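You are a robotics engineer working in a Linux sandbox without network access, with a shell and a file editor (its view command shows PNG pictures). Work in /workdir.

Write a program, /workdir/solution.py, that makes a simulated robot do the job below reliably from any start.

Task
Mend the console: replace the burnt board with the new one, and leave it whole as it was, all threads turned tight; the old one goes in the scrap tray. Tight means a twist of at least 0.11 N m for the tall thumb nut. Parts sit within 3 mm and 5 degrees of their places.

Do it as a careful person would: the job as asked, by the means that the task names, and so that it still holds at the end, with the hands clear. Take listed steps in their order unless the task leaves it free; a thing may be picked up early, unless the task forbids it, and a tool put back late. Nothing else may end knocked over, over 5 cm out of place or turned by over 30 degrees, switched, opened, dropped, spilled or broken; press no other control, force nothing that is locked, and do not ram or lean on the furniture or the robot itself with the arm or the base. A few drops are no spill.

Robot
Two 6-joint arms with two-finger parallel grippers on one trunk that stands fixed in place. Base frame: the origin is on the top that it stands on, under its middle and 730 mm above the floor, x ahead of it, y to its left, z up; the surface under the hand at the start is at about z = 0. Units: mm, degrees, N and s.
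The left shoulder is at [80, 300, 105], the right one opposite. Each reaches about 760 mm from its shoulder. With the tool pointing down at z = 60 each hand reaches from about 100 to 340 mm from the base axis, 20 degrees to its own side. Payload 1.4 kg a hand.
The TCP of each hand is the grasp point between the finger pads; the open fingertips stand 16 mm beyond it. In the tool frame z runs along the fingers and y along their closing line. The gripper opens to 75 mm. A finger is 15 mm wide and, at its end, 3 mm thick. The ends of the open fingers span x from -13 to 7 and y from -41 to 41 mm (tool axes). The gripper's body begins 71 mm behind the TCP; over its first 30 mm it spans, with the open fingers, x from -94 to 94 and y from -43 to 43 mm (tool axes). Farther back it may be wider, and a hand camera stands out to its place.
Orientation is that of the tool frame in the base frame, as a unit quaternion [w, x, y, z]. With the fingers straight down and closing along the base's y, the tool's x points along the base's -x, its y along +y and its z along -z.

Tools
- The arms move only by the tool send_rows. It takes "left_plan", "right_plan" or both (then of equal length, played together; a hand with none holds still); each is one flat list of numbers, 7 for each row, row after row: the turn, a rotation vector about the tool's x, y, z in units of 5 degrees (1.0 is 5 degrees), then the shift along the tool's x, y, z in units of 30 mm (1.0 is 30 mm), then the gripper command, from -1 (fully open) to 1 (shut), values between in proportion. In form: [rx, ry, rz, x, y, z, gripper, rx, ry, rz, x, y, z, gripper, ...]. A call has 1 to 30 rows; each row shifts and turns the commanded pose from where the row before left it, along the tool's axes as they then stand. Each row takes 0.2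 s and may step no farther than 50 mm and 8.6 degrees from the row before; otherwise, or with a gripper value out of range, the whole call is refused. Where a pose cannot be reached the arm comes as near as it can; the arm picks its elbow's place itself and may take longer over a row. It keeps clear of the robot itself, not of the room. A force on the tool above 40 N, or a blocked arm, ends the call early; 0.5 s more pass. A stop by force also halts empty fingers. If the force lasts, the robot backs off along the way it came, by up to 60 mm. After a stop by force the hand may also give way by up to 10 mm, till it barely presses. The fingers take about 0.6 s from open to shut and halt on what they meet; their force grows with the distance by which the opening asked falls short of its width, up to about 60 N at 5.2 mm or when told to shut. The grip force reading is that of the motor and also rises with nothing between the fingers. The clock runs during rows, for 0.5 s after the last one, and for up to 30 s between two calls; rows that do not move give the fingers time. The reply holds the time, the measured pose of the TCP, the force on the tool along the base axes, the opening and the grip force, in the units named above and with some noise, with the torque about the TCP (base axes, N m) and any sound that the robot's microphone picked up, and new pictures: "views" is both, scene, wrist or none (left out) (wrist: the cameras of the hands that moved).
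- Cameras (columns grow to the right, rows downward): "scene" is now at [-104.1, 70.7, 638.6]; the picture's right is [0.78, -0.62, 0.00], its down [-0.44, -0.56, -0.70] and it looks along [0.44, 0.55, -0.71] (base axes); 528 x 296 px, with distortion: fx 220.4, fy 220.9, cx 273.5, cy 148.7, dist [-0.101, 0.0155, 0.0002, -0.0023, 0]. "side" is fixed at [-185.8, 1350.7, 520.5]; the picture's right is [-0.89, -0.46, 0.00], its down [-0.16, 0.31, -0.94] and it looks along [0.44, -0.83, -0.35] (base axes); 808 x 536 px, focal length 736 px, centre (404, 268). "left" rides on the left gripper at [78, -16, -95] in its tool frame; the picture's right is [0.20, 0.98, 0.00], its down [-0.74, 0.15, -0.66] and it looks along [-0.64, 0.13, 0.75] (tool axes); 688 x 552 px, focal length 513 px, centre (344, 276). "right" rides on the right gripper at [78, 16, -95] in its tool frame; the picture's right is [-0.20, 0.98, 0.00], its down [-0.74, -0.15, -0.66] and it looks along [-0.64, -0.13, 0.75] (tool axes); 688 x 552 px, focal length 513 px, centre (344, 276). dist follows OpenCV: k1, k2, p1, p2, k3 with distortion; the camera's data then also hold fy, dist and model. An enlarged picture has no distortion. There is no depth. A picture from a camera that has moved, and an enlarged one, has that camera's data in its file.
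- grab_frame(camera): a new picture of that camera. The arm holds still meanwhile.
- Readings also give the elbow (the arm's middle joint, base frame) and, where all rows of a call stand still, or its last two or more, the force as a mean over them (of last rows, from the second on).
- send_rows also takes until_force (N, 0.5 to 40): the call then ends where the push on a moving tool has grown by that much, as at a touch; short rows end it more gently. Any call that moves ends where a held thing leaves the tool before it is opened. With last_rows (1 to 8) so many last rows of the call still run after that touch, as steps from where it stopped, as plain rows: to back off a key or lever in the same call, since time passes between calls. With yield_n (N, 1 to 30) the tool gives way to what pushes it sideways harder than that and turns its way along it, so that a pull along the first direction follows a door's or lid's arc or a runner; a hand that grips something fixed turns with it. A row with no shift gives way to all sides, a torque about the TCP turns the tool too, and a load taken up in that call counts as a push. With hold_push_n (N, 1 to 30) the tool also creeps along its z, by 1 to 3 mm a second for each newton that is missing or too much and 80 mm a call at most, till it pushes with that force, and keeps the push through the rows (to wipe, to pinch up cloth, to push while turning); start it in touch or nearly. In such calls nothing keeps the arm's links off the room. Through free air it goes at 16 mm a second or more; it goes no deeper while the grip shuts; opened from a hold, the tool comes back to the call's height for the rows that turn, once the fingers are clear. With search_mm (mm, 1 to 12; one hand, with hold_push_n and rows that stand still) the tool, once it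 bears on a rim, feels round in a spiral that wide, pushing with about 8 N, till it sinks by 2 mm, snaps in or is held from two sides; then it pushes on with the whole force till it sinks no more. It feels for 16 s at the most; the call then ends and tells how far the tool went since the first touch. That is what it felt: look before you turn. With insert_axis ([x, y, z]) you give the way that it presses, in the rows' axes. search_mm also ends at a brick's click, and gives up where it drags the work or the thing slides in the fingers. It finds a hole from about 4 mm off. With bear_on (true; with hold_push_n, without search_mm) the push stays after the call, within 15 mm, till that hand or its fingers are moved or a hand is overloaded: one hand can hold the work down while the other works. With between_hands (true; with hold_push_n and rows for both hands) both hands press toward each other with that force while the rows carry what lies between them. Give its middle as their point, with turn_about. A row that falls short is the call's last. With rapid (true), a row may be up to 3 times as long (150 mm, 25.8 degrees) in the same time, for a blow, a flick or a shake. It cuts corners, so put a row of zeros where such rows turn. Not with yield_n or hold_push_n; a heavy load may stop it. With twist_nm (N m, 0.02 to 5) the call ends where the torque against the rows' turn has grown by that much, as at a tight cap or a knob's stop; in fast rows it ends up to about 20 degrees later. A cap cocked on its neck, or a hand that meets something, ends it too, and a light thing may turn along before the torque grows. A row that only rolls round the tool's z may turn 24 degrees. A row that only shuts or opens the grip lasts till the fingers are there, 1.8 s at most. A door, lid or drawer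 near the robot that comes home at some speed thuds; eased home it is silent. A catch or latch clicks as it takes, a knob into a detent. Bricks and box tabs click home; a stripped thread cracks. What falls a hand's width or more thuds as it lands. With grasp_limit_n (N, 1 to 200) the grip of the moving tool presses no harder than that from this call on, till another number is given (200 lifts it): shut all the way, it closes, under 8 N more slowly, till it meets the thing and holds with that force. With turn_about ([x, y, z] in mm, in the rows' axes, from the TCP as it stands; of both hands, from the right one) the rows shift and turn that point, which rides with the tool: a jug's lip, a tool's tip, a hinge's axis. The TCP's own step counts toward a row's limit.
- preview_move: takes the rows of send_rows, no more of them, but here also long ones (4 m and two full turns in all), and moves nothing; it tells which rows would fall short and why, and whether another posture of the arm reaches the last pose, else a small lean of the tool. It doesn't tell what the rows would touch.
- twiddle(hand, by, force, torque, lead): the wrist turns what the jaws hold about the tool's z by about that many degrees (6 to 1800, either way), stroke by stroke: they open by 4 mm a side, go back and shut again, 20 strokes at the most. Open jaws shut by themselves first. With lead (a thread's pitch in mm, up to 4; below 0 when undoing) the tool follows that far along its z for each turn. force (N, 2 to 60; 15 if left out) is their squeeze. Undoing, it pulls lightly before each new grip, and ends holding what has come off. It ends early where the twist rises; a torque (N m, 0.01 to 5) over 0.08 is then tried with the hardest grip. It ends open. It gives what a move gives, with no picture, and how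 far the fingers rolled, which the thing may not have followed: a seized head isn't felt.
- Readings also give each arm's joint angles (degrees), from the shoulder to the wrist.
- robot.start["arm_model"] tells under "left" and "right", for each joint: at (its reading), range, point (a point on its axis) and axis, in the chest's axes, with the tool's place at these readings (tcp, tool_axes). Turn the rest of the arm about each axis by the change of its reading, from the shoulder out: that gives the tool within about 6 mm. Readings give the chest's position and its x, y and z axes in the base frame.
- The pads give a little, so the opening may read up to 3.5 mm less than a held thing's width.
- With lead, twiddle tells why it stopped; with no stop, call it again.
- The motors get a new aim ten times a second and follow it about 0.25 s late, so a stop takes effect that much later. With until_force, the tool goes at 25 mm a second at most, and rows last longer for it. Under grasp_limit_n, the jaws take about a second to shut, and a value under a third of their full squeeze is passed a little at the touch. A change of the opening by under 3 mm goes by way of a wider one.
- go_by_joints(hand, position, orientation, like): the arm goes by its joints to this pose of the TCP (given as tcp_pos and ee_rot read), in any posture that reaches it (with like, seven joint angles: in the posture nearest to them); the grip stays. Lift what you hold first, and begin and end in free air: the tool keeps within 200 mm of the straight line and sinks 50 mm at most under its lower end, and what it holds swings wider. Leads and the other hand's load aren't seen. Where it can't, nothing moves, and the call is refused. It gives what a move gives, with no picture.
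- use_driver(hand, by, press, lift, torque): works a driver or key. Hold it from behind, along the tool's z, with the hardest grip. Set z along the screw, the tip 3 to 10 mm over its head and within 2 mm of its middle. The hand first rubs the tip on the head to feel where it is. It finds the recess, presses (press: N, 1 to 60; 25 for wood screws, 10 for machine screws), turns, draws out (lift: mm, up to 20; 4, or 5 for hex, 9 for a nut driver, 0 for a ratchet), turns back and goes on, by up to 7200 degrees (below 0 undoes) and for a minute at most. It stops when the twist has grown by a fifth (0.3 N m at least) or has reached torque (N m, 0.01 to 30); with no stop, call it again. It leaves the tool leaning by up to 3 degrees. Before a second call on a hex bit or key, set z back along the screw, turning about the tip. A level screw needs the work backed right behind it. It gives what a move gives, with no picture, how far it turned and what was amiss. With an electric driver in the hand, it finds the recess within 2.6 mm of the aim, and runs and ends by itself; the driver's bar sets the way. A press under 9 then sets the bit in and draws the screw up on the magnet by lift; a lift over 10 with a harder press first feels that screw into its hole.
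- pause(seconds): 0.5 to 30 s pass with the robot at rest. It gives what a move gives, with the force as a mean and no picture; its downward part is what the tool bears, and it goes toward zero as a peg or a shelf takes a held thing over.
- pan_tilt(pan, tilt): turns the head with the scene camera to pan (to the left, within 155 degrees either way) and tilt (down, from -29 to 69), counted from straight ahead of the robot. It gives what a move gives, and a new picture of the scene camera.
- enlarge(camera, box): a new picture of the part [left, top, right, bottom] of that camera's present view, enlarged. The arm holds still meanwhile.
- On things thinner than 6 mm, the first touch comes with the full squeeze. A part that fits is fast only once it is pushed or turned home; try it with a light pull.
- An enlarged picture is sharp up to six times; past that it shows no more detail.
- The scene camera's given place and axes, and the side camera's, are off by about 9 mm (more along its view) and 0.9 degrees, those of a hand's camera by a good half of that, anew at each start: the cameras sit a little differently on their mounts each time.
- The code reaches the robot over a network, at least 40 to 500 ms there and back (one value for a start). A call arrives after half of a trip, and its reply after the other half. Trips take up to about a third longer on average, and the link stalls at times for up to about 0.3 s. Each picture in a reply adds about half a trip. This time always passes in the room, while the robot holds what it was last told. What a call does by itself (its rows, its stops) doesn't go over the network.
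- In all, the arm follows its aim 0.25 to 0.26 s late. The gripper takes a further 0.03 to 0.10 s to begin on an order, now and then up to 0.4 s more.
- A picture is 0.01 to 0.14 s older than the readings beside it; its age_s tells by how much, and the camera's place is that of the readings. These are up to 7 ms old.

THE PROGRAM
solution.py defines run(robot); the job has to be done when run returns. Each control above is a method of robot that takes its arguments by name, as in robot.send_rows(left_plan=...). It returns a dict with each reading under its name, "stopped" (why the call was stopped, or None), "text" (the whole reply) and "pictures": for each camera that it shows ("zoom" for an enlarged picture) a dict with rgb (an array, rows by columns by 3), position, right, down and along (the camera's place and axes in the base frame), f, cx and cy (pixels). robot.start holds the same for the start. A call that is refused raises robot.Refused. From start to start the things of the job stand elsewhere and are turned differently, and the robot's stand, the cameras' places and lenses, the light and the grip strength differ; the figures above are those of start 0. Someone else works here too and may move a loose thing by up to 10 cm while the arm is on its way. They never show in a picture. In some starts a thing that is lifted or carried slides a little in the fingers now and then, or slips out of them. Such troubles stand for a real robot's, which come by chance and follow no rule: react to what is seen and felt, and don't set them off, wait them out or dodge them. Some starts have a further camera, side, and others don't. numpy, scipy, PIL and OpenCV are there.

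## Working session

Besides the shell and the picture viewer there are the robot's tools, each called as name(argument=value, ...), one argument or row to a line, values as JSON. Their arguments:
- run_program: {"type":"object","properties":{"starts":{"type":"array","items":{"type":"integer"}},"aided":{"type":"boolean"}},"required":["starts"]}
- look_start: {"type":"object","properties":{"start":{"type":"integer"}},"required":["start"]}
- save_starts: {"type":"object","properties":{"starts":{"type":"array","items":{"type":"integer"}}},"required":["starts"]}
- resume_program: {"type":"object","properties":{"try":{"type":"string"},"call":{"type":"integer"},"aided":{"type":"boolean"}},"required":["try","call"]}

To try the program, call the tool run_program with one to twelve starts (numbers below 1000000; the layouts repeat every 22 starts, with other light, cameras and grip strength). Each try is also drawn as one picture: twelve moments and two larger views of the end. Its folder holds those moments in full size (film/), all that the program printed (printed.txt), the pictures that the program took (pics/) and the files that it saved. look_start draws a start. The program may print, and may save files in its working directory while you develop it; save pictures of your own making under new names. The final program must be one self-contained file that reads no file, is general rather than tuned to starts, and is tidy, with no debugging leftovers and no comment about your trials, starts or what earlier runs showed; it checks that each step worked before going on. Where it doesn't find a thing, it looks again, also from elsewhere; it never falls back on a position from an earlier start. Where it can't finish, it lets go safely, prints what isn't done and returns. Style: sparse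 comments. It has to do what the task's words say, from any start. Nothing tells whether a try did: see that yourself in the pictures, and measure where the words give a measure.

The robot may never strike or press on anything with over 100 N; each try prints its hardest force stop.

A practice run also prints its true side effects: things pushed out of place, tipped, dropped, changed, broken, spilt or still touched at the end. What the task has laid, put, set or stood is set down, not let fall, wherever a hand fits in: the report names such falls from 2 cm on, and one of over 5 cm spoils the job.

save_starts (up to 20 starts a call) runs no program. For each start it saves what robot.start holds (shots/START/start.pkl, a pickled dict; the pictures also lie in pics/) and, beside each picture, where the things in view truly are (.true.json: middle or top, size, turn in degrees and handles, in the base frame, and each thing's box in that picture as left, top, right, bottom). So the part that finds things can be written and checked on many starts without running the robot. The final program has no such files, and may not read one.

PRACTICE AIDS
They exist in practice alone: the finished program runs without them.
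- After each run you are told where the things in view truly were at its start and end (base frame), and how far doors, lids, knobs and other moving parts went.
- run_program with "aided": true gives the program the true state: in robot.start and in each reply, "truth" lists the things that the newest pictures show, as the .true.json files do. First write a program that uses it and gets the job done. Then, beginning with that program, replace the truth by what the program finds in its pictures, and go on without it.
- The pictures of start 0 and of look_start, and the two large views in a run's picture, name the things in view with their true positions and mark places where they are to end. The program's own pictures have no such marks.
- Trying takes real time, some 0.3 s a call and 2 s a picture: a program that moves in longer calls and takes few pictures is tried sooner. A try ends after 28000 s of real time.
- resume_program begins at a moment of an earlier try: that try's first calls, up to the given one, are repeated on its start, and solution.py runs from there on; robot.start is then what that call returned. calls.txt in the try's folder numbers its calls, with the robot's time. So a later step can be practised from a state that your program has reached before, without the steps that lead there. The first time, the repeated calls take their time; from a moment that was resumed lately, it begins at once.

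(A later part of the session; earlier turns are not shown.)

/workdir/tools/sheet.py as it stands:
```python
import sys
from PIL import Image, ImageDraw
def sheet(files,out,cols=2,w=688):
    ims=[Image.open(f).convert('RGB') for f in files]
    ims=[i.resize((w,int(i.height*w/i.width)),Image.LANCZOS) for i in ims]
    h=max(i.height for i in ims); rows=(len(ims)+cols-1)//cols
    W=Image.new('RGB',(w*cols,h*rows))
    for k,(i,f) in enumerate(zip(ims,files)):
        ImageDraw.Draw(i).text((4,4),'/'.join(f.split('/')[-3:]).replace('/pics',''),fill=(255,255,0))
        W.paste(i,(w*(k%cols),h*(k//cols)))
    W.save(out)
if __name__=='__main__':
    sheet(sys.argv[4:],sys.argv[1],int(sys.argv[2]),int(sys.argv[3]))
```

```bash
cd /workdir && awk '/STEP 7/{f=1} f' runs/023_start115/log.txt | grep -v "joints allow" | sed 's/  */ /g; s/\[ /[/g' | cut -c1-170 | head -60
```

```text
 725.7 c402 STEP 7 put the top shell on
 733.2 c403 mv go 22 [413.3 71. 88.8 53.1 0.3 0.3] err [-1.3 3.7 1.8 0. 0.1 -0.4] F [0.8 0.5 0.8] M -0.03 gap 74.6
 733.2 c404 fit#74 top shell 0.86 [0.9 1.2 0.1 0.3 0.1 -0.3]
 733.2 c404 see top shell [395.6 79.9 5.1 -126.9] 1.6 bend [-1.5 0.5]
 734.9 c405 mv go 4 [414.5 65.2 64.7 53.4 -0.3 0.4] err [-0.2 -0.6 3.5 -0.1 -0.2 0.2] F [-0.4 0.3 0. ] M -0.06 gap 51.7
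 735.9 c406 mv settle 1 [416.7 66.2 62.1 53.5 -0.4 0.5] err [2. 0.4 0.9 -0.2 -0.3 0.3] F [-1.1 0.7 0.8] M 0.02 gap 51.7
 736.9 c407 mv settle 1 [413.5 66.3 60.8 53. 0.1 -0. ] err [-1.2 0.5 -0.4 0.4 0.2 -0.2] F [-0.2 0.8 1.1] M 0.06 gap 51.7
 736.9 c408 fit#75 top shell 0.93 [0.3 0.1 0. 0.1 -0. 0. ]
 736.9 c408 see top shell [395.5 79.6 5.1 -126.8] 0.4 bend [-1.5 0.5]
 738.6 c409 mv go 4 [416.8 65.6 46.5 53.4 -0.3 0.3] err [2.3 0.1 1.2 0.1 -0.1 0.2] F [0.5 0.4 1.4] M -0.02 gap 51.7
 739.6 c410 mv settle 1 [415.1 64.8 43.8 53.1 -0.2 0.3] err [0.6 -0.7 -1.5 0.1 -0. -0. ] F [2.8 -1.5 1.7] M 0.01 gap 51.7
 740.8 c411 grip (0, 200) 31.5 [415.3 64.3 43.8 53. -0.4 0.7]
 741.8 c412 mv go 2 [416.2 63.5 51.5 53. -0.5 0.6] err [0.9 -0.8 -0.3 0.1 -0.1 0. ] F [-1.1 1. -2.3] M 0.0 gap 31.5
 742.8 c413 mv go 1 [415.8 65.3 54.5 53.1 -0.1 0.4] err [0.5 1. -1.3 0.3 0.3 0.1] F [-0.6 0.7 -1.7] M 0.02 gap 31.5
 742.8 c413 > insert 
 747.6 c414 mv go 21 [279.2 281.7 133. 54.8 -0.8 -0.3] err [0.6 -1.2 1.3 0.2 -0.7 -0.3] F [-0.5 -0.9 -3.1] M 0.02 gap 31.5
 747.6 c415 fit#76 console 0.88 [-4.1 -3.5 -0.3 0.1 0.3 0.3]
 747.6 c415 see console [331.7 250.2 4.7 -124.6] 5.1 bend [-1.7 0.8]
 750.2 c416 mv go 8 [347.4 237.7 84.1 55.4 0.9 -0.1] err [-3.9 1.3 -1.9 0.1 1. 0.1] F [0. -0.1 -0.5] M 0.0 gap 31.5
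 750.2 c417 fit#77 top shell 0.92 [0.2 0.1 1.3 0.1 -0. 0.2]
 750.2 c417 HELD off [1.7 -4.4 18.6 -0.8 -0.5 0.3] inhand [0.1 0. 2.8 -0.1 -0.1 0.2]
 751.5 c418 mv go 2 [353.9 236.4 76.5 55.4 -0.3 -0. ] err [2.5 -0.1 -2.2 -0.1 -0.3 0.3] F [0.5 -0.1 0.8] M 0.01 gap 31.5
 751.5 c419 fit#78 top shell 0.83 [0.1 0.1 -0. 0.1 -0. 0.2]
 751.5 c419 HELD off [-1.3 2.4 10.5 0.3 0. 0.3] inhand [0.1 0. 2.8 -0.1 -0.1 0.2]
 752.8 c420 mv go 1 [352.1 236.2 71.9 55. 0.2 -0.2] err [0.7 -0.3 -2.8 0. 0.2 -0.1] F [2.8 0.1 -0.4] M 0.03 gap 31.5
 752.8 c421 fit#79 top shell 0.84 [0.1 0.1 -0. 0.1 0. 0.2]
 752.8 c421 HELD off [-0.1 0.7 6.1 -0.2 -0.1 -0.1] inhand [0.1 0. 2.8 -0.1 -0.1 0.2]
 754.7 c422 mv go 3 [354.1 235.7 67.7 55.1 -0.6 -0.1] err [2.7 -0.8 1. -0.1 -0.6 -0.1] F [3.5 0.1 0.7] M -0.07 gap 31.5
 758.1 c423 mv go 11 [354.5 237.3 64.5 55.5 -0.9 -0.1] err [3.1 0.8 16.6 -0.1 -0.9 0.3] F [5. -0.9 15.6] M -0.3 gap 31.5
 761.9 c424 mv go 13 [354. 235.8 64.2 55.1 -1.3 -0. ] err [2.6 -0.7 24.3 -0.1 -1.3 -0.1] F [7.2 -0.4 22.1] M -0.19 gap 31.5
 763.5 c425 mv go 3 [352.7 236.7 75. 54.8 -1. -0.1] err [-1.3 0.9 -1.1 0.1 0.3 -0.3] F [0.3 0.8 -1.9] M 0.03 gap 31.5
 764.6 c426 mv go 1 [351.1 235.8 77.3 55.4 0.2 -0.2] err [-0.3 -0.7 -1.4 0. 0.2 0.3] F [-2.4 0.6 -2.5] M -0.02 gap 31.5
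 764.6 c427 fit#80 top shell 0.83 [0.4 -0.3 0.4 -0.8 -0.7 0.1]
 764.6 c427 HELD off [1.2 -0.3 12. -1. -0.8 0.2] inhand [0.2 0.2 2.9 0.8 -0.8 0.1]
 765.9 c428 mv go 1 [351.1 236.3 73.6 55.2 -0.7 -0.2] err [-0.1 -0.2 -1. 0. 0.4 -0. ] F [2.1 0. -0.4] M -0.01 gap 31.5
 765.9 c429 fit#81 top shell 0.84 [0.1 -0.3 0.3 -0.8 0. 0.1]
 765.9 c429 HELD off [0.3 -0.2 8. -0.3 -0.2 -0. ] inhand [0.2 0.2 2.9 0.8 -0.8 0.1]
 768.0 c430 mv go 4 [353.3 236.3 68.9 55.1 -1.7 0. ] err [2.1 -0.2 2.4 -0.2 -0.6 -0.2] F [2.6 -0.3 -0.6] M 0.03 gap 31.5
 771.4 c431 mv go 11 [353.4 235.6 66. 55.2 -2. 0.1] err [2.2 -0.9 18.3 -0.3 -1. -0.1] F [7.3 0.6 17.6] M -0.2 gap 31.5
 775.4 c432 mv go 14 [353.3 235.8 65.6 55.2 -2.3 0.2] err [2.1 -0.7 25.9 -0.4 -1.3 -0.1] F [5.4 -0.5 21. ] M -0.23 gap 31.5
 776.8 c433 mv go 3 [354.3 235.5 77. 55.4 -2.4 0.1] err [1. -0.3 0.9 0. -0.1 0.2] F [-1.2 -0.4 -2.6] M -0.01 gap 31.5
 779.2 c434 mv go 9 [277. 289. 133.1 55.3 -1.8 -0.4] err [-0.1 1.3 3.4 0.2 -0.7 0.1] F [0.4 0. -3. ] M -0.01 gap 31.5
 779.2 c435 fit#82 console 0.90 [-0.3 0.7 -0.1 0.1 0.1 0.2]
 779.2 c435 see console [332.1 249.9 4.5 -124.5] 0.5 bend [-1.8 0.9]
 781.8 c436 mv go 8 [349.9 236.3 86.2 55.3 -0.5 -0.3] err [-1.7 0. 1.9 0.1 0.6 -0.1] F [-0.1 0.1 -1.6] M -0.02 gap 31.5
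 781.8 c437 fit#83 top shell 0.86 [0.2 -0.5 0.3 -1. -0.6 0.1]
 781.8 c437 HELD off [1.3 -1.9 20.9 -0.8 -0.8 -0.2] inhand [0.4 0.2 2.8 1. -1.3 0.1]
 783.1 c438 mv go 2 [353. 235.5 77.8 55.4 -1.5 -0.5] err [1.5 -0.7 -0.6 -0. 0. -0.1] F [2.4 -0.1 0.4] M 0.01 gap 31.5
 783.1 c439 fit#84 top shell 0.88 [0. -0.4 0.4 -1. 0. 0.1]
 783.1 c439 HELD off [-0.3 1.6 12.2 -0. -0.1 -0.1] inhand [0.3 0.2 2.8 1. -1.3 0.1]
 784.4 c440 mv go 1 [351.9 236.9 72.8 56. -1.9 -0.6] err [0.4 0.7 -1.6 -0. -0.3 0.5] F [2.4 -0.5 -0.4] M -0.01 gap 31.5
 784.4 c441 fit#85 top shell 0.85 [0. -0.4 0.4 -1. 0. 0.1]
 784.4 c441 HELD off [-0.7 0.1 7.1 0.3 0.2 0.5] inhand [0.3 0.2 2.8 1. -1.3 0.1]
 786.4 c442 mv go 4 [351.4 235.1 70.1 55.5 -1.8 -0.5] err [-0.1 -1.1 3.7 -0. -0.2 -0. ] F [-0.5 0.6 4.3] M 0.08 gap 31.5
 787.8 c443 mv go 4 [351.9 235.5 70.3 55.6 -1.8 -0.4] err [-0.6 -0. 3.9 -0.2 -0.3 0.1] F [-3.4 0.1 1. ] M 0.06 gap 31.5
 789.5 c444 mv go 5 [353.4 237.3 68.2 55.4 -2.4 -0.7] err [1. -0.1 1.8 0.1 -0.8 -0.1] F [3.7 -0.7 2.2] M 0.05 gap 31.5
 792.9 c445 mv go 11 [352.7 234.3 66.3 55.2 -2.4 0.2] err [1.2 -1.9 18.7 -0.7 -0.8 -0.3] F [6.9 1. 19.1] M -0.27 gap 31.5
 796.9 c446 mv go 14 [351.4 234.8 64.8 55.2 -2.6 0. ] err [-0.1 -1.4 25.2 -0.5 -1. -0.3] F [6.9 -0.1 23.9] M -0.25 gap 31.5
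 798.1 c447 mv go 3 [352.3 234.9 74.1 55.7 -2.6 -0.3] err [0.9 0.1 -1.8 0.2 -0. 0.4] F [-0.2 0.9 -3. ] M -0.03 gap 31.5
 799.1 c448 mv go 2 [351.3 236.9 76.9 55.4 -1.7 -0.4] err [-0.2 0.7 -1.5 -0.1 -0.1 -0.1] F [-3.3 -0.4 -2.3] M 0.02 gap 31.5
```

```bash
cd /workdir && for k in 110 111 114 118 119 120 121; do echo "== $k"; awk '/STEP 7/{f=1} /STEP 8/{f=0} f' runs/023_start$k/log.txt | grep -v "joints allow" | grep -B4 -A1 -E "snap" | sed 's/  */ /g; s/\[ /[/g' | cut -c1-150 | grep -v fit#;  awk '/STEP 7/{f=1} /STEP 8/{f=0} f' runs/023_start$k/log.txt | grep MISFIT; done; python3 tools/sheet.py view/a.png 3 520 runs/023_start113/fit/{065,069,070}.jpg runs/023_start115/fit/{076,079,080}.jpg
```

```text
== 110
 691.2 c403 mv go 1 [424. 317.5 82.4 89.9 -0.3 -0.4] err [-0.3 -0.6 0.7 0.1 -0.1 -0.1] F [-2.9 -0.5 -2.5] M -0.02 gap 31.2
 691.2 c404 HELD off [0.5 -0.2 8.4 0.1 0.1 -0.1] inhand [-1.4 0. -2.5 0.2 -0.3 -0.2]
 693.3 c405 mv go 4 [424.3 318.7 75.9 90.2 -0.5 -0.2] err [0. 0.6 1.2 -0.1 -0.3 0.3] F [0.4 0. 0.5] M -0.01 gap 31.2
 696.4 c406 ! send_rows {'heard': 'snap'}
 696.4 c406 mv go 10 [425.4 315.9 71.6 89.9 -1. 0. ] err [1.1 -2.2 15.7 -0.3 -0.8 -0.1] F [3.3 1.9 13.6] M -0.03 gap 31.4
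 700.1 c410   MISFIT top shell [2.4 1.4 0.5 0.2 0.4 0.1]
== 111
 782.8 c397 mv go 1 [369.6 276.1 76.7 47.2 -0.4 0.2] err [0.2 -0.6 -0.7 -0.1 -0.1 0. ] F [2.3 0. -0.8] M -0.03 gap 31.5
 782.8 c398 HELD off [0.3 0.7 7. 0.2 -0. 0. ] inhand [0.3 -0. -0.2 0.3 -0.1 0.4]
 785.3 c399 mv go 4 [368.4 276.8 72.2 47.3 -0.1 -0.2] err [-1. 0.1 1.8 0.2 0.2 0.1] F [0.1 0.2 2.3] M -0.2 gap 31.5
 788.9 c400 ! send_rows {'heard': 'snap'}
 788.9 c400 mv go 11 [368.2 277.4 69.1 47.2 -0.4 0.1] err [-1.2 0.7 17.5 -0. -0.1 0. ] F [3.5 0.5 15.4] M -0.09 gap 31.5
 793.1 c404   MISFIT top shell [-0.8  0.1  0.6  0.2  0.2 -0.1]
== 114
 743.6 c390 mv go 1 [300.6 214.6 75.4 59.9 0.4 -0.1] err [-0.2 0.5 -0.8 -0.2 0.2 0.3] F [2.7 -1.1 -1.1] M 0.03 gap 31.5
 743.6 c391 HELD off [-0. -0.4 7. -0.1 -0.2 0.3] inhand [1. -0. 1.2 -0.3 -0.1 0.1]
 745.9 c392 mv go 4 [300.5 213.8 69.1 59.6 0.4 -0.1] err [-0.3 -0.4 -0.1 -0.2 0.2 -0. ] F [-0.4 -0.7 1. ] M 0.03 gap 31.5
 749.2 c393 ! send_rows {'heard': 'snap'}
 749.2 c393 mv go 10 [300.5 213. 67. 59.7 -0.2 0.2] err [-0.3 -1.2 16.6 -0.5 -0.4 0.1] F [2.1 1. 17.1] M -0.14 gap 31.5
 753.3 c397   MISFIT top shell [ 0.9  1.6 -0.9  0.4  0.  -0.1]
== 118
 719.8 c403 mv go 1 [341.7 241.1 77. 100.6 0.1 0. ] err [0.9 0.2 0. 0. -0. 0.1] F [2. -0.1 0.2] M 0.01 gap 31.4
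 719.8 c404 HELD off [-0. 0.9 7.8 0. 0. 0.1] inhand [0.5 -0.1 1. -0.2 0. -0.2]
 721.9 c405 mv go 4 [341.4 241.9 71.1 100.2 -0.1 -0.4] err [0.6 1. 1.1 0.4 -0.2 -0.2] F [0.2 0.9 1.8] M 0.12 gap 31.4
 725.1 c406 ! send_rows {'heard': 'snap'}
 725.1 c406 mv go 10 [341.3 242.3 68.5 100.4 0. -0.1] err [0.5 1.4 17.3 0.2 -0.2 -0.1] F [1.9 3.2 17.6] M -0.22 gap 31.4
 728.9 c410   MISFIT top shell [-1.4  0.7  0.7  0.2 -0.1 -0.1]
== 119
 835.5 c389 mv go 1 [421.5 322.7 78.6 87.6 0.1 -0.2] err [0.6 -0.6 -1.6 -0.1 0.1 -0.1] F [3.6 0.4 -1. ] M -0.02 gap 31.3
 835.5 c390 HELD off [0.6 0.6 7.2 -0.1 -0.1 -0.1] inhand [-0.1 -0.1 -0.2 0.1 -0.3 0.4]
 838.4 c391 mv go 4 [420.5 325. 73.3 88.3 -0.6 -0.5] err [-0.4 1.7 1.1 0.2 -0.5 0.6] F [3.2 0.9 0.3] M -0.03 gap 31.3
 841.9 c392 ! send_rows {'heard': 'snap'}
 841.9 c392 mv go 10 [421. 323.3 69.1 88. -0.9 -0.3] err [0.1 -0. 15.7 0.1 -0.8 0.2] F [3. 1.1 12.9] M 0.08 gap 31.3
 846.5 c396   MISFIT top shell [-1.6  2.5  0.3  0.2  0.4  0.3]
== 120
 695.4 c381 HELD off [-0.2 -0.1 7.3 -0.1 0.1 -0.2] inhand [0.1 -0.2 1.2 -0.3 -0.2 0.1]
 697.8 c382 mv go 4 [358.8 259.5 74.1 -54.7 -0.6 0.2] err [1.3 -0.3 4.2 -0.2 -0.2 -0.2] F [2.1 -0.8 6.1] M 0.05 gap 31.4
 699.4 c383 mv go 5 [358.5 260. 73.8 -54.5 -0.6 0. ] err [0. -0.5 3.9 -0. -0.2 -0.1] F [3. -1.9 3.9] M 0.02 gap 31.4
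 701.0 c384 mv go 5 [354.4 260.8 71.1 -54.8 -0.1 -0.3] err [-2.2 -0.2 1.2 0.4 0.3 -0.3] F [2.8 -0.2 -1.5] M 0.03 gap 31.4
 704.4 c385 ! send_rows {'heard': 'snap'}
 704.4 c385 mv go 11 [354.1 261.4 67.7 -54.5 -0.1 0.2] err [-3.4 1.6 16.6 -0.2 0.3 -0.1] F [1.7 -0.8 15.1] M -0.09 gap 31.4
 708.1 c389   MISFIT top shell [-3.7 -2.  -0.2 -0.4 -0.  -0.3]
== 121
 715.6 c409 mv go 2 [385.8 364.9 75.7 -72.8 0.2 -0.3] err [1.1 -0. -0.2 0. -0.1 -0. ] F [0.8 0.1 1.2] M 0.03 gap 31.4
 715.6 c410 HELD off [0.3 1.1 8.6 0.1 -0. -0. ] inhand [1.2 -0.1 1.7 0.3 0.4 0.1]
 717.7 c411 mv go 4 [385.5 364.1 67.5 -72.9 0.2 0.1] err [0.7 -0.8 -0.4 -0.4 -0.1 -0.2] F [0.4 -0.4 1.2] M 0.09 gap 31.4
 720.9 c412 ! send_rows {'heard': 'snap'}
 720.9 c412 mv go 10 [385.6 364.1 64.7 -72.7 -0.1 -0.2] err [0.8 -0.8 15.6 -0.1 -0.5 0.1] F [3.3 -1.8 14.6] M 0.0 gap 31.4
 724.7 c416   MISFIT top shell [ 2.   1.3 -1.   0.3 -0.1 -0.1]
```

View /workdir/view/a.png

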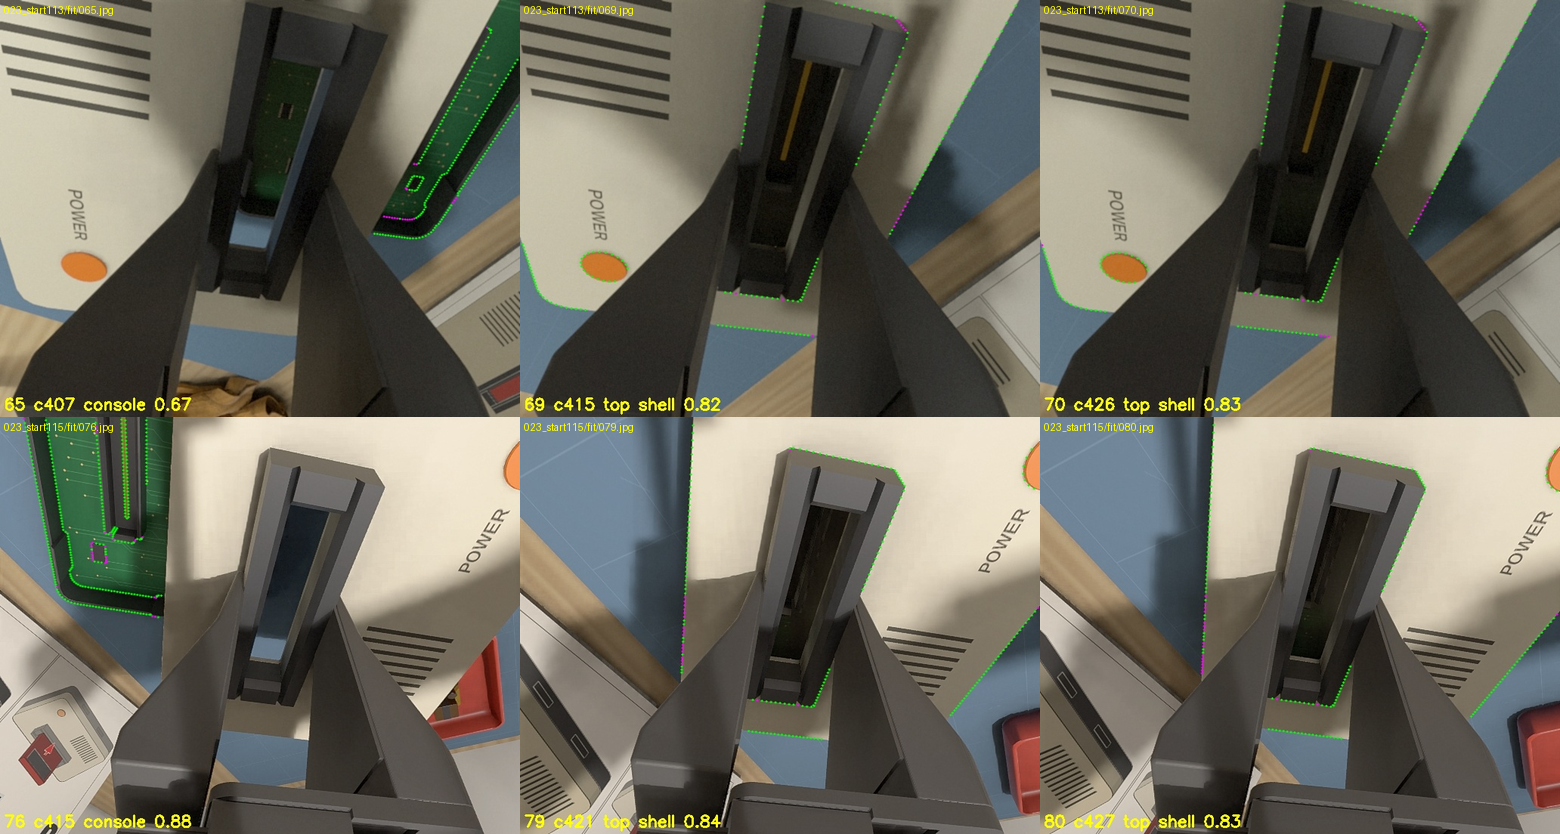

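```bash
cd /workdir && awk '/ c572 /{f=1} f' runs/023_start115/log.txt | grep -v "joints allow" | sed 's/  */ /g; s/\[ /[/g' | cut -c1-150 | head -36; grep -n "c4[0-9][0-9] .*truth" runs/023_start115/log.txt | head -2; ls runs/023_start115 runs/023_start115/film; cat runs/023_start115/calls.txt | sed -n '423,425p' | cut -c1-600
```

```text
 983.9 c572 mv go 5 [349. 234.1 70.9 55.2 -2.7 1. ] err [-0.1 -0.3 3.9 -0.6 -0.3 -0.1] F [-2.9 0.9 -0.6] M -0.1 gap 31.5
 985.5 c573 mv go 5 [350.5 234.6 70.1 55. -2.1 0.9] err [-1.8 -0.1 3.1 -0.5 0.3 -0.3] F [-3.1 0. -0.7] M -0.02 gap 31.5
 987.1 c574 mv go 5 [350.4 235.8 70.7 55.2 -2.4 0.9] err [-1.5 -2.5 3.7 -0.5 0. -0. ] F [3.1 -1.6 2.8] M 0.03 gap 31.5
 988.7 c575 mv go 5 [349.1 234.6 71.6 55.4 -3.1 1.1] err [1.2 -3.2 4.6 -0.7 -0.8 0.1] F [4.1 1.2 2.8] M -0.04 gap 31.5
 990.3 c576 mv go 5 [349.9 232.2 70.1 55. -2.9 0.9] err [1.4 -1.2 3.1 -0.5 -0.5 -0.3] F [-1. 0.3 -1.1] M -0.02 gap 31.5
 991.7 c577 mv go 4 [350.2 232.6 67.9 55.2 -1.7 0.7] err [-3.1 -1.5 0.9 -0.3 0.6 -0. ] F [-3.4 0.4 -2. ] M 0.09 gap 31.5
 995.1 c578 ! send_rows {'heard': 'snap'}
 995.1 c578 mv go 11 [349.4 232.3 65.3 55.1 -2.4 0.8] err [-0.9 -3.8 17.1 -0.4 -0.1 -0.2] F [7.2 -2. 19. ] M -0.13 gap 31.6
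 997.3 c580 grip (47.5,) 47.6 [353.4 228.1 68.1 55.2 -3.7 1.7]
 998.9 c581 mv go 5 [353.7 228.1 105.4 55.2 -4.6 1.8] err [0.3 -0. 3.3 -0.1 -1. -0. ] F [-0.7 0.1 -0.8] M -0.02 gap 47.6
 998.9 c582 fit#120 top shell 0.87 [5.2 3. 0.9 -0. -0.1 -0.1]
 998.9 c582 MISFIT top shell [5.2 3. 0.9 -0. -0.1 -0.1]
1000.2 c583 mv go 1 [347.1 218.4 114.9 55. -4.8 2. ] err [0.2 0.2 1.7 -0.1 -0.2 -0.2] F [0. 0.7 -1.1] M -0.01 gap 47.6
1000.2 c584 fit#121 top shell 0.85 [6.1 2.4 1. -0.1 -0.2 -0.2]
1000.2 c584 MISFIT top shell [6.1 2.4 1. -0.1 -0.2 -0.2]
1001.5 c585 mv go 1 [339.9 207.5 122.3 55.1 -4.6 1.8] err [-0.3 -1.1 -0.4 0.1 0.2 0.1] F [0. 0.5 -1.2] M -0.03 gap 47.6
1001.5 c586 fit#122 top shell 0.88 [5.8 2.1 1.1 -0.1 -0.1 -0.2]
1001.5 c586 MISFIT top shell [5.8 2.1 1.1 -0.1 -0.1 -0.2]
1003.0 c587 mv go 1 [332.7 198. 130.8 54.8 -4.8 2. ] err [-0.3 0.3 0.7 -0.2 -0.2 -0.3] F [-0.5 0. -1.9] M -0.04 gap 47.6
1003.0 c587 TROUBLE the top shell does not sit right ['_run_module_as_main', '_run_code', '<module>', '<lambda>', 'snap_in', 'check']
1003.0 c587 > regroup
1003.0 c587 > recover left top shell
1004.5 c588 mv go 4 [332.9 197.5 155.8 55.4 -5.1 1.8] err [0.2 -0.5 0. 0.2 -0.2 0.5] F [-3.2 1.1 -2.3] M 0.03 gap 47.6
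1005.7 c589 grip (60,) 59.7 [332.2 197.9 155.7 55.4 -4.7 1.8]
1007.1 c590 mv go 4 [350.1 235. 106. 55.4 -2. 0.4] err [-0.2 -1.1 -5.2 -0. 0.4 0.1] F [-0.1 0.1 0.9] M 0.0 gap 59.7
1007.1 c591 fit#123 top shell 0.80 [4. 1.2 -0.2 -0.2 -0.1 -0. ]
1007.1 c591 MISFIT top shell [4. 1.2 -0.2 -0.2 -0.1 -0. ]
1007.1 c591 > hunt left top shell
1011.0 c592 mv go 13 [303.3 255.1 136.5 -10.1 -0.5 -0.1] err [1.9 0.1 1.5 0. -0.5 0.4] F [0. -0.5 -1.4] M 0.04 gap 74.6
1011.0 c593 fit#124 top shell 0.85 [4.1 1.1 23.8 0.3 0.5 -0.2]
1011.0 c593 see top shell [329.5 245.5 29.8 -124.8] 4.3 bend [-1.6 1. ]
1012.6 c594 mv go 1 [340.9 -299.7 152.1 -0. -0.1 0.2] err [0.9 0.3 -2.9 -0.2 0.3 0. ] F [3.2 -1.6 1.6] M 0.02 gap 35.0
1012.6 c594 STEP 7 put the top shell on
1016.0 c595 mv go 13 [346.1 232.1 111.3 54.5 0.3 -0.2] err [-2.8 0.4 -0.6 -0. 0.8 -0.7] F [-1.3 -0.2 0.5] M 0.0 gap 74.6
1016.0 c596 fit#125 top shell 0.89 [-0.4 0.1 -1.5 -0.5 -0.5 0.1]
1016.0 c596 see top shell [329.8 245.8 28.3 -124.6] 0.4 bend [-1.6 1. ]
runs/023_start115:
calls.txt
film
film.png
fit
log.pkl
log.txt
pics
printed.txt
solution.py
state0.pkl
state1.pkl
state2.pkl
state3.pkl
state4.pkl
state5.pkl
state6.pkl
state7.pkl

runs/023_start115/film:
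00_0s.png
01_29s.png
02_64s.png
03_111s.png
04_190s.png
05_301s.png
06_417s.png
07_578s.png
08_722s.png
09_890s.png
10_1040s.png
11_1250s.png
423 758.1 s send_rows
424 761.9 s send_rows
425 763.5 s send_rows
```

```bash
cd /workdir && for k in 110 111 114 115 118 119 120 121; do echo "== $k"; awk '/STEP 7/{f=1} /STEP 8/{f=0} f' runs/023_start$k/log.txt | grep -E "fit#.* console|MISFIT" | sed 's/  */ /g; s/\[ /[/g' | (head -1; cat >/dev/null);  awk '/STEP 7/{f=1} /STEP 8/{f=0} f' runs/023_start$k/log.txt | grep -E "MISFIT" | head -1; done; echo; awk '/STEP 5/{f=1} f' runs/023_start116/log.txt | grep -v "joints allow" | sed 's/  */ /g; s/\[ /[/g' | cut -c1-150 | head -90
```

```text
== 110
 684.7 c396 fit#67 console 0.80 [-1.7 -2.4 -2.8 -0.5 0.4 -0.4]
 700.1 c410   MISFIT top shell [2.4 1.4 0.5 0.2 0.4 0.1]
== 111
 774.7 c390 fit#65 console 0.89 [3.3 1.2 2.4 -0. -0.3 0.4]
 793.1 c404   MISFIT top shell [-0.8  0.1  0.6  0.2  0.2 -0.1]
== 114
 736.1 c383 fit#63 console 0.90 [2.8 -0.1 1.1 0. -0.1 -0.1]
 753.3 c397   MISFIT top shell [ 0.9  1.6 -0.9  0.4  0.  -0.1]
== 115
 747.6 c415 fit#76 console 0.88 [-4.1 -3.5 -0.3 0.1 0.3 0.3]
 998.9 c582   MISFIT top shell [ 5.2  3.   0.9 -0.  -0.1 -0.1]
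== 118
 712.4 c396 fit#65 console 0.72 [4.8 -0.8 1.6 0.2 -0.2 -0.1]
 728.9 c410   MISFIT top shell [-1.4  0.7  0.7  0.2 -0.1 -0.1]
== 119
 827.1 c384 fit#70 console 0.72 [-2.5 -4.5 0.1 -0.2 0.6 -0.1]
 846.5 c396   MISFIT top shell [-1.6  2.5  0.3  0.2  0.4  0.3]
== 120
 686.6 c371 fit#63 console 0.90 [0.5 2.5 0.2 0.3 0.1 0.3]
 708.1 c389   MISFIT top shell [-3.7 -2.  -0.2 -0.4 -0.  -0.3]
== 121
 709.3 c404 fit#75 console 0.72 [-0.4 -2.4 0. -0.4 -0. -0. ]
 724.7 c416   MISFIT top shell [ 2.   1.3 -1.   0.3 -0.1 -0.1]

 376.3 c197 STEP 5 fit the new board
 376.3 c197 > bring new board
 379.3 c198 mv go 8 [200.1 541.6 158. 60.2 -0.4 -0.8] err [0.3 -1. 3. 0.8 -0.4 0.2] F [-0.9 -2.1 -1.9] M 0.01 gap 35.0
 380.2 c200 mount [-1.4 -2.3 4.3 -0.3 0.2 0.2]
 384.2 c201 mv go 11 [305.7 -120.8 70.8 -52.5 1.2 0.3] err [-4.9 -3.2 -0.2 -0.3 1.2 0.8] F [-0.5 -1. 0.5] M 0.03 gap 50.2
 384.2 c202 fit#27 new board 0.86 [6.8 18.2 1.3 0.8 -0.2 0.6]
 384.2 c202 see new board [341.2 -122.9 6.9 -52.6] 18.6 bend [0.2 0.8]
 387.6 c203 mv go 11 [341.2 -298.4 154.3 -0.9 -0.3 0.2] err [1.4 1.5 -0.7 -0.1 -0.3 -0.9] F [-2.4 -0.2 -2.4] M -0.06 gap 50.2
 387.6 c203 > bring new board
 388.7 c204 mv go 1 [198.2 540.9 156.4 59.8 0.2 0.3] err [-1.6 -1.7 1.4 -0.2 0.2 -0.3] F [-0.9 -2.9 -1.2] M -0.01 gap 35.0
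 391.7 c205 mv go 11 [323.9 -112.9 70.2 -51.8 1. 0.2] err [-4.5 -0.2 -1.7 -0.2 1. 0.8] F [0.6 -0.8 1.4] M 0.01 gap 50.2
 391.7 c206 fit#28 new board 0.87 [0.2 -1.2 -0.8 -0.1 0.1 -0.1]
 391.7 c206 see new board [340.6 -123.9 6.1 -52.7] 1.1 bend [0.1 0.7]
 393.7 c207 mv go 4 [331.4 -112.7 45.9 -53.1 -0.4 -0.4] err [3.7 0.9 0.8 0.4 -0.3 -0.4] F [-0.9 0.3 0.9] M 0.04 gap 39.9
 394.8 c208 mv settle 1 [326.7 -113.3 43.3 -52.7 0.1 0.1] err [-1. 0.3 -1.8 -0.1 0.1 -0. ] F [2.2 0.3 0.3] M 0.0 gap 39.9
 394.8 c209 fit#29 new board 0.84 [1.2 3. 0.7 0.5 -0.3 -0.1]
 394.8 c209 see new board [343.3 -123. 6.7 -52.8] 2.9 bend [0.3 1.2]
 396.8 c210 mv go 4 [332.6 -112.9 31.8 -52.8 -0.4 -0.2] err [2.2 -0.2 2.1 0.2 -0.4 0. ] F [0.7 0.9 1.2] M -0.08 gap 39.9
 397.8 c211 mv settle 1 [331.1 -111.8 28.5 -52.8 -0.5 -0.1] err [0.7 0.9 -1.2 0.1 -0.5 0. ] F [0.7 -0.4 1.7] M 0.03 gap 39.9
 399.5 c212 grip (0, 40) 19.1 [331.2 -111.7 28.3 -53.2 -0.6 0. ]
 400.6 c213 mv go 2 [332.4 -111.3 36.3 -53.2 -0.3 0. ] err [1.2 0.4 0. 0. 0.3 0. ] F [0.2 -0.7 -1.1] M 0.03 gap 19.1
 401.7 c214 mv go 1 [330.7 -112.7 39.4 -53.4 -0.3 0.3] err [-0.5 -1. -0.9 -0.3 0.3 -0.2] F [0.5 0.2 -1.4] M 0.07 gap 19.1
 401.7 c214 > put_aside right
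 401.7 c214 spot for new board [345. -90. 6. 6.6]
 404.9 c215 mv go 12 [329.2 -96. 46.7 6.2 -0.4 0. ] err [-0.1 -0.1 0.4 -0. -0.2 -0.4] F [-3.1 -1.3 -1.4] M -0.06 gap 19.1
 404.9 c216 fit#30 new board 0.57 [-0.4 -0.1 -0.7 -0.5 0.2 -0.4]
 404.9 c216 HELD off [363. 13.9 4.4 -0.4 -0.4 82.3] inhand [0. -0.2 0.5 -0.5 -0.4 -0.4]
 406.8 c217 mv go 2 [332.6 -96.4 39.7 7. -1.1 -0.5] err [3. -0.4 0.2 -0.1 -0.7 -0. ] F [0.3 -0.6 1.3] M -0.02 gap 19.1
 408.3 c218 mv touch 1 [331.2 -94.4 36.6 7. -0.7 -0.7] err [1.6 1.6 -0.1 0.2 -0.4 -0. ] F [0.1 0.2 0.7] M 0.01 gap 19.1
 409.8 c219 mv touch 1 [329.9 -95.6 33.1 7.2 -0.4 -0.8] err [0.3 0.4 -0.6 0.2 -0. 0.2] F [-0.2 -0.1 0.8] M -0.01 gap 19.1
 411.3 c220 mv touch 1 [329.9 -96.5 29.3 6.9 -0.2 -0.4] err [0.3 -0.5 -1.4 -0.1 0.2 -0.1] F [-0.3 -0.3 0.7] M 0.0 gap 19.1
 412.9 c221 mv touch 1 [329.5 -95.5 28.2 6.9 -0.4 -0.5] err [-0.1 0.5 0.5 0. -0.1 -0.1] F [0.3 0.3 2.7] M 0.04 gap 19.1
 414.4 c222 mv touch 1 [330. -96.4 27.9 6.9 -0.4 -0.5] err [0.4 -0.4 3.2 0. -0.1 -0.1] F [0.1 -0.4 4.2] M -0.01 gap 19.1
 414.4 c222 touch -0.5516172838338775
 416.8 c224 grip (35.5,) 35.0 [329.6 -95.9 28.6 6.9 -0.3 -0.7]
 418.4 c225 mv go 5 [329.3 -96.4 62. 6.8 -0.2 -0.5] err [-0.3 -0.5 -0.6 -0.1 0.1 -0.1] F [-0.3 0.4 -1.1] M 0.0 gap 35.0
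 418.4 c226 fit#31 new board 0.87 [0. 0.5 1.2 0.2 -0.1 -0.2]
 418.4 c226 see new board [345.4 -90.1 6.6 6.3] 0.4 bend [0.2 1.4]
 421.7 c227 mv go 10 [339.7 -299.3 158.3 0.3 -0.6 0.2] err [-0.1 0.6 3.3 -0.2 -0.6 0.3] F [-1.1 0.2 -1.8] M -0.01 gap 35.0
 430.1 c229 mv go 32 [339. -104.9 77.4 6. -2.9 3.7] err [9.1 -9.1 5.8 -2.9 -2.4 -0.3] F [-3.7 4.1 -1.1] M 0.01 gap 50.2
 430.1 c230 fit#32 new board 0.92 [-8.8 -14.9 8.9 -0.5 0.6 -3.2]
 430.1 c230 see new board [338.8 -105.2 15.5 3.1] 16.8 bend [2.9 3.4]
 430.1 c230 > bring new board
 438.7 c232 mv go 33 [199.5 541.5 155.2 60.3 0.2 0.2] err [-0.3 -1.1 0.2 -0.2 0.2 0.3] F [0.5 -0.6 -1. ] M 0.05 gap 50.2
 441.5 c233 mv go 9 [321.2 -111.2 78.8 3.3 0.8 0.1] err [-1.9 -1.1 -1.7 -0.1 0.8 0.2] F [-1. -0.8 1. ] M 0.03 gap 50.2
 441.5 c234 fit#33 new board 0.89 [4.5 14.4 -9.8 -0.1 0.4 3.6]
 441.5 c234 see new board [343. -90.4 6. 6.7] 15.9 bend [0.2 1. ]
 444.5 c235 mv go 9 [341.7 -300.4 156.7 -0.2 -0.2 0.2] err [1.9 -0.5 1.7 -0.2 -0.2 -0.2] F [-1. 0.1 -0.8] M -0.07 gap 50.2
 452.7 c237 mv go 32 [335.1 -106.7 67.2 6.2 -1.8 2.6] err [7.5 -10.5 -3.8 -2.2 -1.6 -0.5] F [-3.2 2.9 -1.3] M 0.01 gap 50.2
 452.7 c238 fit#34 new board 0.89 [-5. -15.1 7. -0. 0.1 -3.5]
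 452.7 c238 see new board [339.9 -105.9 13. 3.2] 16.3 bend [3.1 3.4]
 452.7 c238 > bring new board
 461.4 c240 mv go 33 [193.9 540.8 154.4 60.7 1.3 0.2] err [-5.9 -1.8 -0.6 -0.2 1.3 0.7] F [0.4 -0.6 -0.8] M 0.05 gap 50.2
 464.1 c241 mv go 9 [321.5 -111.1 77.8 3.1 0.8 0.1] err [-2.7 -0.3 -0.2 -0.1 0.8 -0.1] F [-0.5 0.4 -0.3] M 0.04 gap 50.2
 464.1 c242 fit#35 new board 0.91 [4.3 15.5 -6. -0.1 -0. 3.4]
 464.1 c242 see new board [343.4 -90.1 7. 6.6] 16.5 bend [0.2 1. ]
 467.1 c243 mv go 9 [340.4 -301.5 154. -0.3 -0.3 0.1] err [0.6 -1.6 -1. -0.1 -0.3 -0.3] F [-0.6 0.6 -2.5] M -0.07 gap 50.2
 475.5 c245 mv go 32 [334.2 -107.6 78.1 6.2 -2.3 3.7] err [6.3 -11.7 6.1 -3.2 -2. -0.3] F [-1.2 3.2 -0.8] M 0.02 gap 50.2
 475.5 c246 fit#36 new board 0.89 [-4.9 -15.2 7.4 0. -0.1 -3.4]
 475.5 c246 see new board [340.1 -105.9 14.4 3.2] 16.4 bend [2.9 3.4]
 475.5 c246 > bring new board
 484.4 c248 mv go 33 [196.7 542.2 153.3 60.2 1.3 0.7] err [-3.1 -0.4 -1.7 -0.7 1.3 0.1] F [0.7 -0.1 -1.7] M 0.03 gap 50.2
 487.1 c249 mv go 9 [323.5 -109.2 79.8 3.4 0.4 -0.2] err [-0.9 1.5 0.4 0.2 0.4 0.3] F [0. -0.4 0.9] M 0.0 gap 50.2
 487.1 c250 fit#37 new board 0.87 [4.1 14.8 -8.7 -0.1 0.1 3.4]
 487.1 c250 see new board [343.4 -90.8 5.7 6.6] 15.8 bend [0.3 0.9]
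 490.1 c251 mv go 9 [340. -299. 155.9 0.1 -0.6 0.1] err [0.2 0.9 0.9 -0.1 -0.6 0.1] F [-1.2 0.7 -0.9] M -0.04 gap 50.2
 498.3 c253 mv go 32 [332.4 -104. 70.1 6.2 -1.1 2.5] err [4.4 -7.4 -0.6 -2.1 -0.9 -0.4] F [-3.4 4.3 -0.9] M -0.03 gap 50.2
 498.3 c254 fit#38 new board 0.91 [-5.4 -14.5 7.1 0.1 0.1 -3.4]
 498.3 c254 see new board [339.8 -105.9 12.9 3.2] 15.9 bend [3. 3.3]
 498.3 c254 > bring new board
 506.9 c256 mv go 32 [196.3 541.5 156.6 60.1 0.8 0.4] err [-3.5 -1.1 1.6 -0.4 0.9 0.1] F [-0.4 -0.2 -1.7] M 0.06 gap 50.2
 509.6 c257 mv go 9 [322.5 -111.1 78.8 3.3 0.3 -0.3] err [-1.5 -0.4 0.9 0.3 0.3 0.1] F [0.5 -0.9 0.7] M 0.02 gap 50.2
 509.6 c258 fit#39 new board 0.89 [3.3 14.5 -6.8 0. 0.1 3.4]
 509.6 c258 see new board [342.4 -91.2 6.1 6.7] 15.3 bend [0.2 0.8]
 512.8 c259 mv go 9 [341.6 -300.8 154.9 -0.3 0. 0.3] err [1.8 -0.9 -0.1 -0.3 0. -0.3] F [-0.5 0.8 -1.1] M -0.04 gap 50.2
 512.8 c259 TROUBLE the fingers do not get hold of the new board ['_run_module_as_main', '_run_code', '<module>', 'fit_board', 'fetch', 'grab']
 512.8 c259 > regroup
 513.8 c260 mv go 1 [342.3 -299.7 153.4 0.3 -0.2 0.1] err [2.5 0.2 -1.6 -0.1 -0.2 0.3] F [1.7 -0.3 1. ] M -0.04 gap 50.2
 513.8 c260 STEP 5 fit the new board
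 522.0 c262 mv go 32 [329.8 -104.2 69.7 6.3 -1. 2.3] err [2.8 -7.1 -1.4 -1.9 -0.7 -0.4] F [-3. 3.5 -2.2] M 0.0 gap 50.2
 522.0 c263 fit#40 new board 0.91 [-4.6 -14.4 6.7 -0.1 0.1 -3.4]
 522.0 c263 see new board [339.6 -105.9 12.9 3.2] 15.4 bend [3.1 3.4]
 522.0 c263 > bring new board
 530.4 c265 mv go 32 [198.1 542.1 157.3 60.5 0.6 -0.4] err [-1.7 -0.5 2.3 0.3 0.6 0.6] F [0.7 0.2 -0.8] M 0.03 gap 50.2
 532.9 c266 mv go 9 [321.5 -111.6 78.6 3.4 0.5 -0. ] err [-2.3 -0.8 0.7 0. 0.5 0.2] F [1. -0.3 1. ] M 0.02 gap 50.2
 532.9 c267 fit#41 new board 0.89 [5.1 15.4 -7. 0.1 -0.2 3.3]
 532.9 c267 see new board [343.5 -90.4 5.7 6.5] 16.3 bend [0.2 1.1]
 535.9 c268 mv go 9 [339.9 -299.4 154.9 -0.2 -0.3 0.2] err [0.1 0.5 -0.1 -0.2 -0.3 -0.2] F [-0.3 0.4 -0.7] M -0.01 gap 50.2
 544.0 c270 mv go 32 [337.6 -110.4 69. 6.2 -1.9 3.7] err [9.5 -14.2 -1.7 -3.3 -1.6 -0.3] F [-2.5 2.3 -2.1] M -0.04 gap 50.2
 544.0 c271 fit#42 new board 0.91 [-4.9 -14.6 7.7 0.2 0. -3.3]
```

```bash
cd /workdir && for k in 110 112 117; do echo "== $k"; grep -v "joints allow" runs/023_start$k/log.txt | grep -B7 -A7 "left the tool" | sed 's/  */ /g; s/\[ /[/g' | cut -c1-150; done; echo; for k in $(seq 110 121); do grep -h HELD runs/023_start$k/log.txt | sed 's/.*inhand//' | tr -d '[]' | awk -v k=$k '{m=($1>0?$1:-$1); z=($3>0?$3:-$3); r=($5>0?$5:-$5); if(m>3||z>4||r>3) print k,$0}' | head -3; done
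```

```text
== 110
 386.9 c234 see thumb nut [285.3 209.1 7.8 63.4] 1.3 bend [-2.1 3.4]
 388.6 c235 mv go 4 [286.5 208.4 36.7 63.5 -0.2 -0.1] err [1.2 -0.7 -0.6 0.1 -0.2 0.1] F [-0.5 1.3 0.7] M -0.01 gap 38.1
 389.7 c236 mv settle 1 [284.9 209.9 37.8 63.3 -0.4 0.1] err [-0.4 0.8 0.5 -0.1 -0.4 -0. ] F [1.9 -0.9 0.2] M 0.01 gap 38.1
 391.5 c237 grip (0, 30) 17.9 [283.8 210. 37.6 63.2 -0.1 0.1]
 392.5 c238 mv go 2 [283.6 210.1 45.5 63.2 0. 0. ] err [-0.2 0.1 -0.1 0. 0.2 0. ] F [0. -0.5 -2.3] M 0.03 gap 17.9
 393.4 c239 mv go 1 [282. 210.4 48.8 63.2 0.3 -0. ] err [-1.8 0.4 -0.8 0.1 0.5 0. ] F [1. -0.3 -2.3] M 0.02 gap 17.9
 393.4 c239 > insert 
 395.7 c240 ! send_rows {'stopped': 'stopped in row 9 (left hand): the held thing left the tool; the commanded pose is now the measured one'}
 396.5 c241 TROUBLE the thumb nut has slipped from the fingers ['fasten', 'insert', 'find', '<genexpr>', 'sighted', 'travel', 'go', 'play']
 396.5 c241 > regroup
 396.5 c241 > recover left thumb nut
 397.9 c242 mv go 4 [347.7 266.6 110.6 87.3 -1.8 -0.1] err [0.4 -0.2 4.2 0.1 -0.6 -0. ] F [0.1 0.5 -2.3] M -0.01 gap 0.0
 399.2 c243 grip (60,) 60.0 [345.7 267.1 111. 87.3 -1.4 -0. ]
 399.2 c243 > hunt left thumb nut
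 403.7 c244 mv go 18 [317.4 268.4 137.9 -6.2 -0.1 0.2] err [-0.7 -1.4 2.9 -0.2 -0.2 0.5] F [-2.2 0.8 -1.3] M 0.04 gap 74.9
== 112
 305.0 c170 mv go 3 [375.8 236.7 52. -113.4 0.1 -0.1] err [-0.5 0.8 0.2 0.1 0.1 0. ] F [0.1 -0.2 0.2] M 0.01 gap 38.0
 307.1 c171 grip (0, 30) 17.9 [376.8 236.3 51.4 -113.5 -0.1 -0. ]
 313.5 c172 mv stroke 28 [378.6 233.9 53.3 88.1 -0.9 0. ] err [1.9 -1.3 -0.6 -0.1 -1. -2.6] F [1.7 -0.6 0.9] M 0.01 gap 17.9
 315.4 c173 mv push 3 [378.9 233.6 58.7 89.4 -0.6 -0. ] err [0.3 -0.3 -1.6 0.1 0.2 1.3] F [-0.4 -0.3 -1.9] M 0.03 gap 17.9
 317.2 c174 mv push 3 [378.2 233.2 63.6 89.2 -0.6 -0. ] err [-0.7 -0.4 -2.1 -0. -0. -0.2] F [-0.3 -0.2 -1.9] M 0.04 gap 17.9
 317.2 c174 > put_aside left
 317.2 c174 spot for thumb nut [315. 345. 6. 109.2]
 319.8 c175 ! send_rows {'stopped': 'stopped in row 10 (left hand): the held thing left the tool; the commanded pose is now the measured one'}
 320.7 c176 TROUBLE the thumb nut has slipped from the fingers ['unscrew', 'put_aside', 'set_down', 'travel', 'go', 'play']
 320.7 c176 > regroup
 320.7 c176 > recover left thumb nut
 322.1 c177 mv go 4 [335.9 318.1 102.7 103.1 -0.8 -0.4] err [0.4 -0.2 2. 0. -0.3 0. ] F [0.8 -0.6 -1.8] M -0.03 gap 0.8
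 323.6 c178 grip (60,) 60.4 [334.9 318. 103.5 103. -0.6 -0.3]
 323.6 c178 > hunt left thumb nut
 328.2 c179 mv go 19 [308.5 317.4 134.8 4.4 -0. 0.1] err [2.8 0.4 -0.2 -0.1 0. 0.4] F [-3. 0.4 -0.7] M 0.0 gap 74.9
== 117
 482.4 c227 fit#39 thumb nut 0.84 [2. -4.9 -0.5 0. -0. -0.2]
 482.4 c227 see thumb nut [256.9 358.9 6.9 86.9] 5.3 bend [-0.9 1.1]
 485.1 c228 mv go 5 [256.4 359.1 36.2 87.2 0.2 0.1] err [-0.5 0.2 -0.2 -0.1 0.2 0.3] F [-0.3 0.3 1.8] M 0.0 gap 38.8
 487.2 c229 grip (0, 30) 19.0 [256.8 359.6 35.5 87.2 0.1 0.1]
 488.7 c230 mv go 3 [258.8 360.7 43.7 87.5 -0.3 -0.2] err [2. 1.1 0.2 0.2 -0.4 0.2] F [0.5 -0.4 -1.6] M 0.0 gap 19.0
 490.0 c231 mv go 1 [257.4 360. 47.7 87.2 0.2 -0. ] err [0.6 0.4 0.2 0.1 0.1 0. ] F [0.7 -0.3 -2. ] M 0.05 gap 19.0
 490.0 c231 > insert 
 492.4 c232 ! send_rows {'stopped': 'stopped in row 8 (left hand): the held thing left the tool; the commanded pose is now the measured one'}
 493.6 c233 TROUBLE the thumb nut has slipped from the fingers ['fasten', 'insert', 'find', '<genexpr>', 'sighted', 'travel', 'go', 'play']
 493.6 c233 > regroup
 493.6 c233 > recover left thumb nut
 495.4 c234 mv go 4 [298.2 309.1 104.6 87.3 -1.7 -0.1] err [1.1 -0.2 -0.2 -0. -0.2 0.4] F [-0.2 0.2 -2.3] M -0.01 gap 0.0
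 497.1 c235 grip (60,) 60.0 [298.1 309. 106.2 87.2 -1.7 -0.1]
 497.1 c235 > hunt left thumb nut
 501.7 c236 mv go 17 [267.5 307. 134.7 2.4 -0.1 0.2] err [-0.4 -1.2 -0.3 -0.2 -0.1 0.2] F [-1.9 0.1 -2.1] M 0.05 gap 75.0

110  -6.3  2.9 -0.1  2.   3.7 -0.2
110  -6.4  2.7 -0.3  1.8  3.5  0.1
110  -6.4  2.7 -0.2  1.8  3.4  0.2
111   4.  -0.1  1.4 -0.6  0.7 -0.1
111  0.7 0.  4.2 0.1 0.4 0.2
115   0.8  0.4  2.5  2.  -3.2 -0. 
115   0.8  0.4  2.5  1.9 -3.1 -0. 
115   0.8  0.3  2.4  1.8 -3.3 -0. 
```

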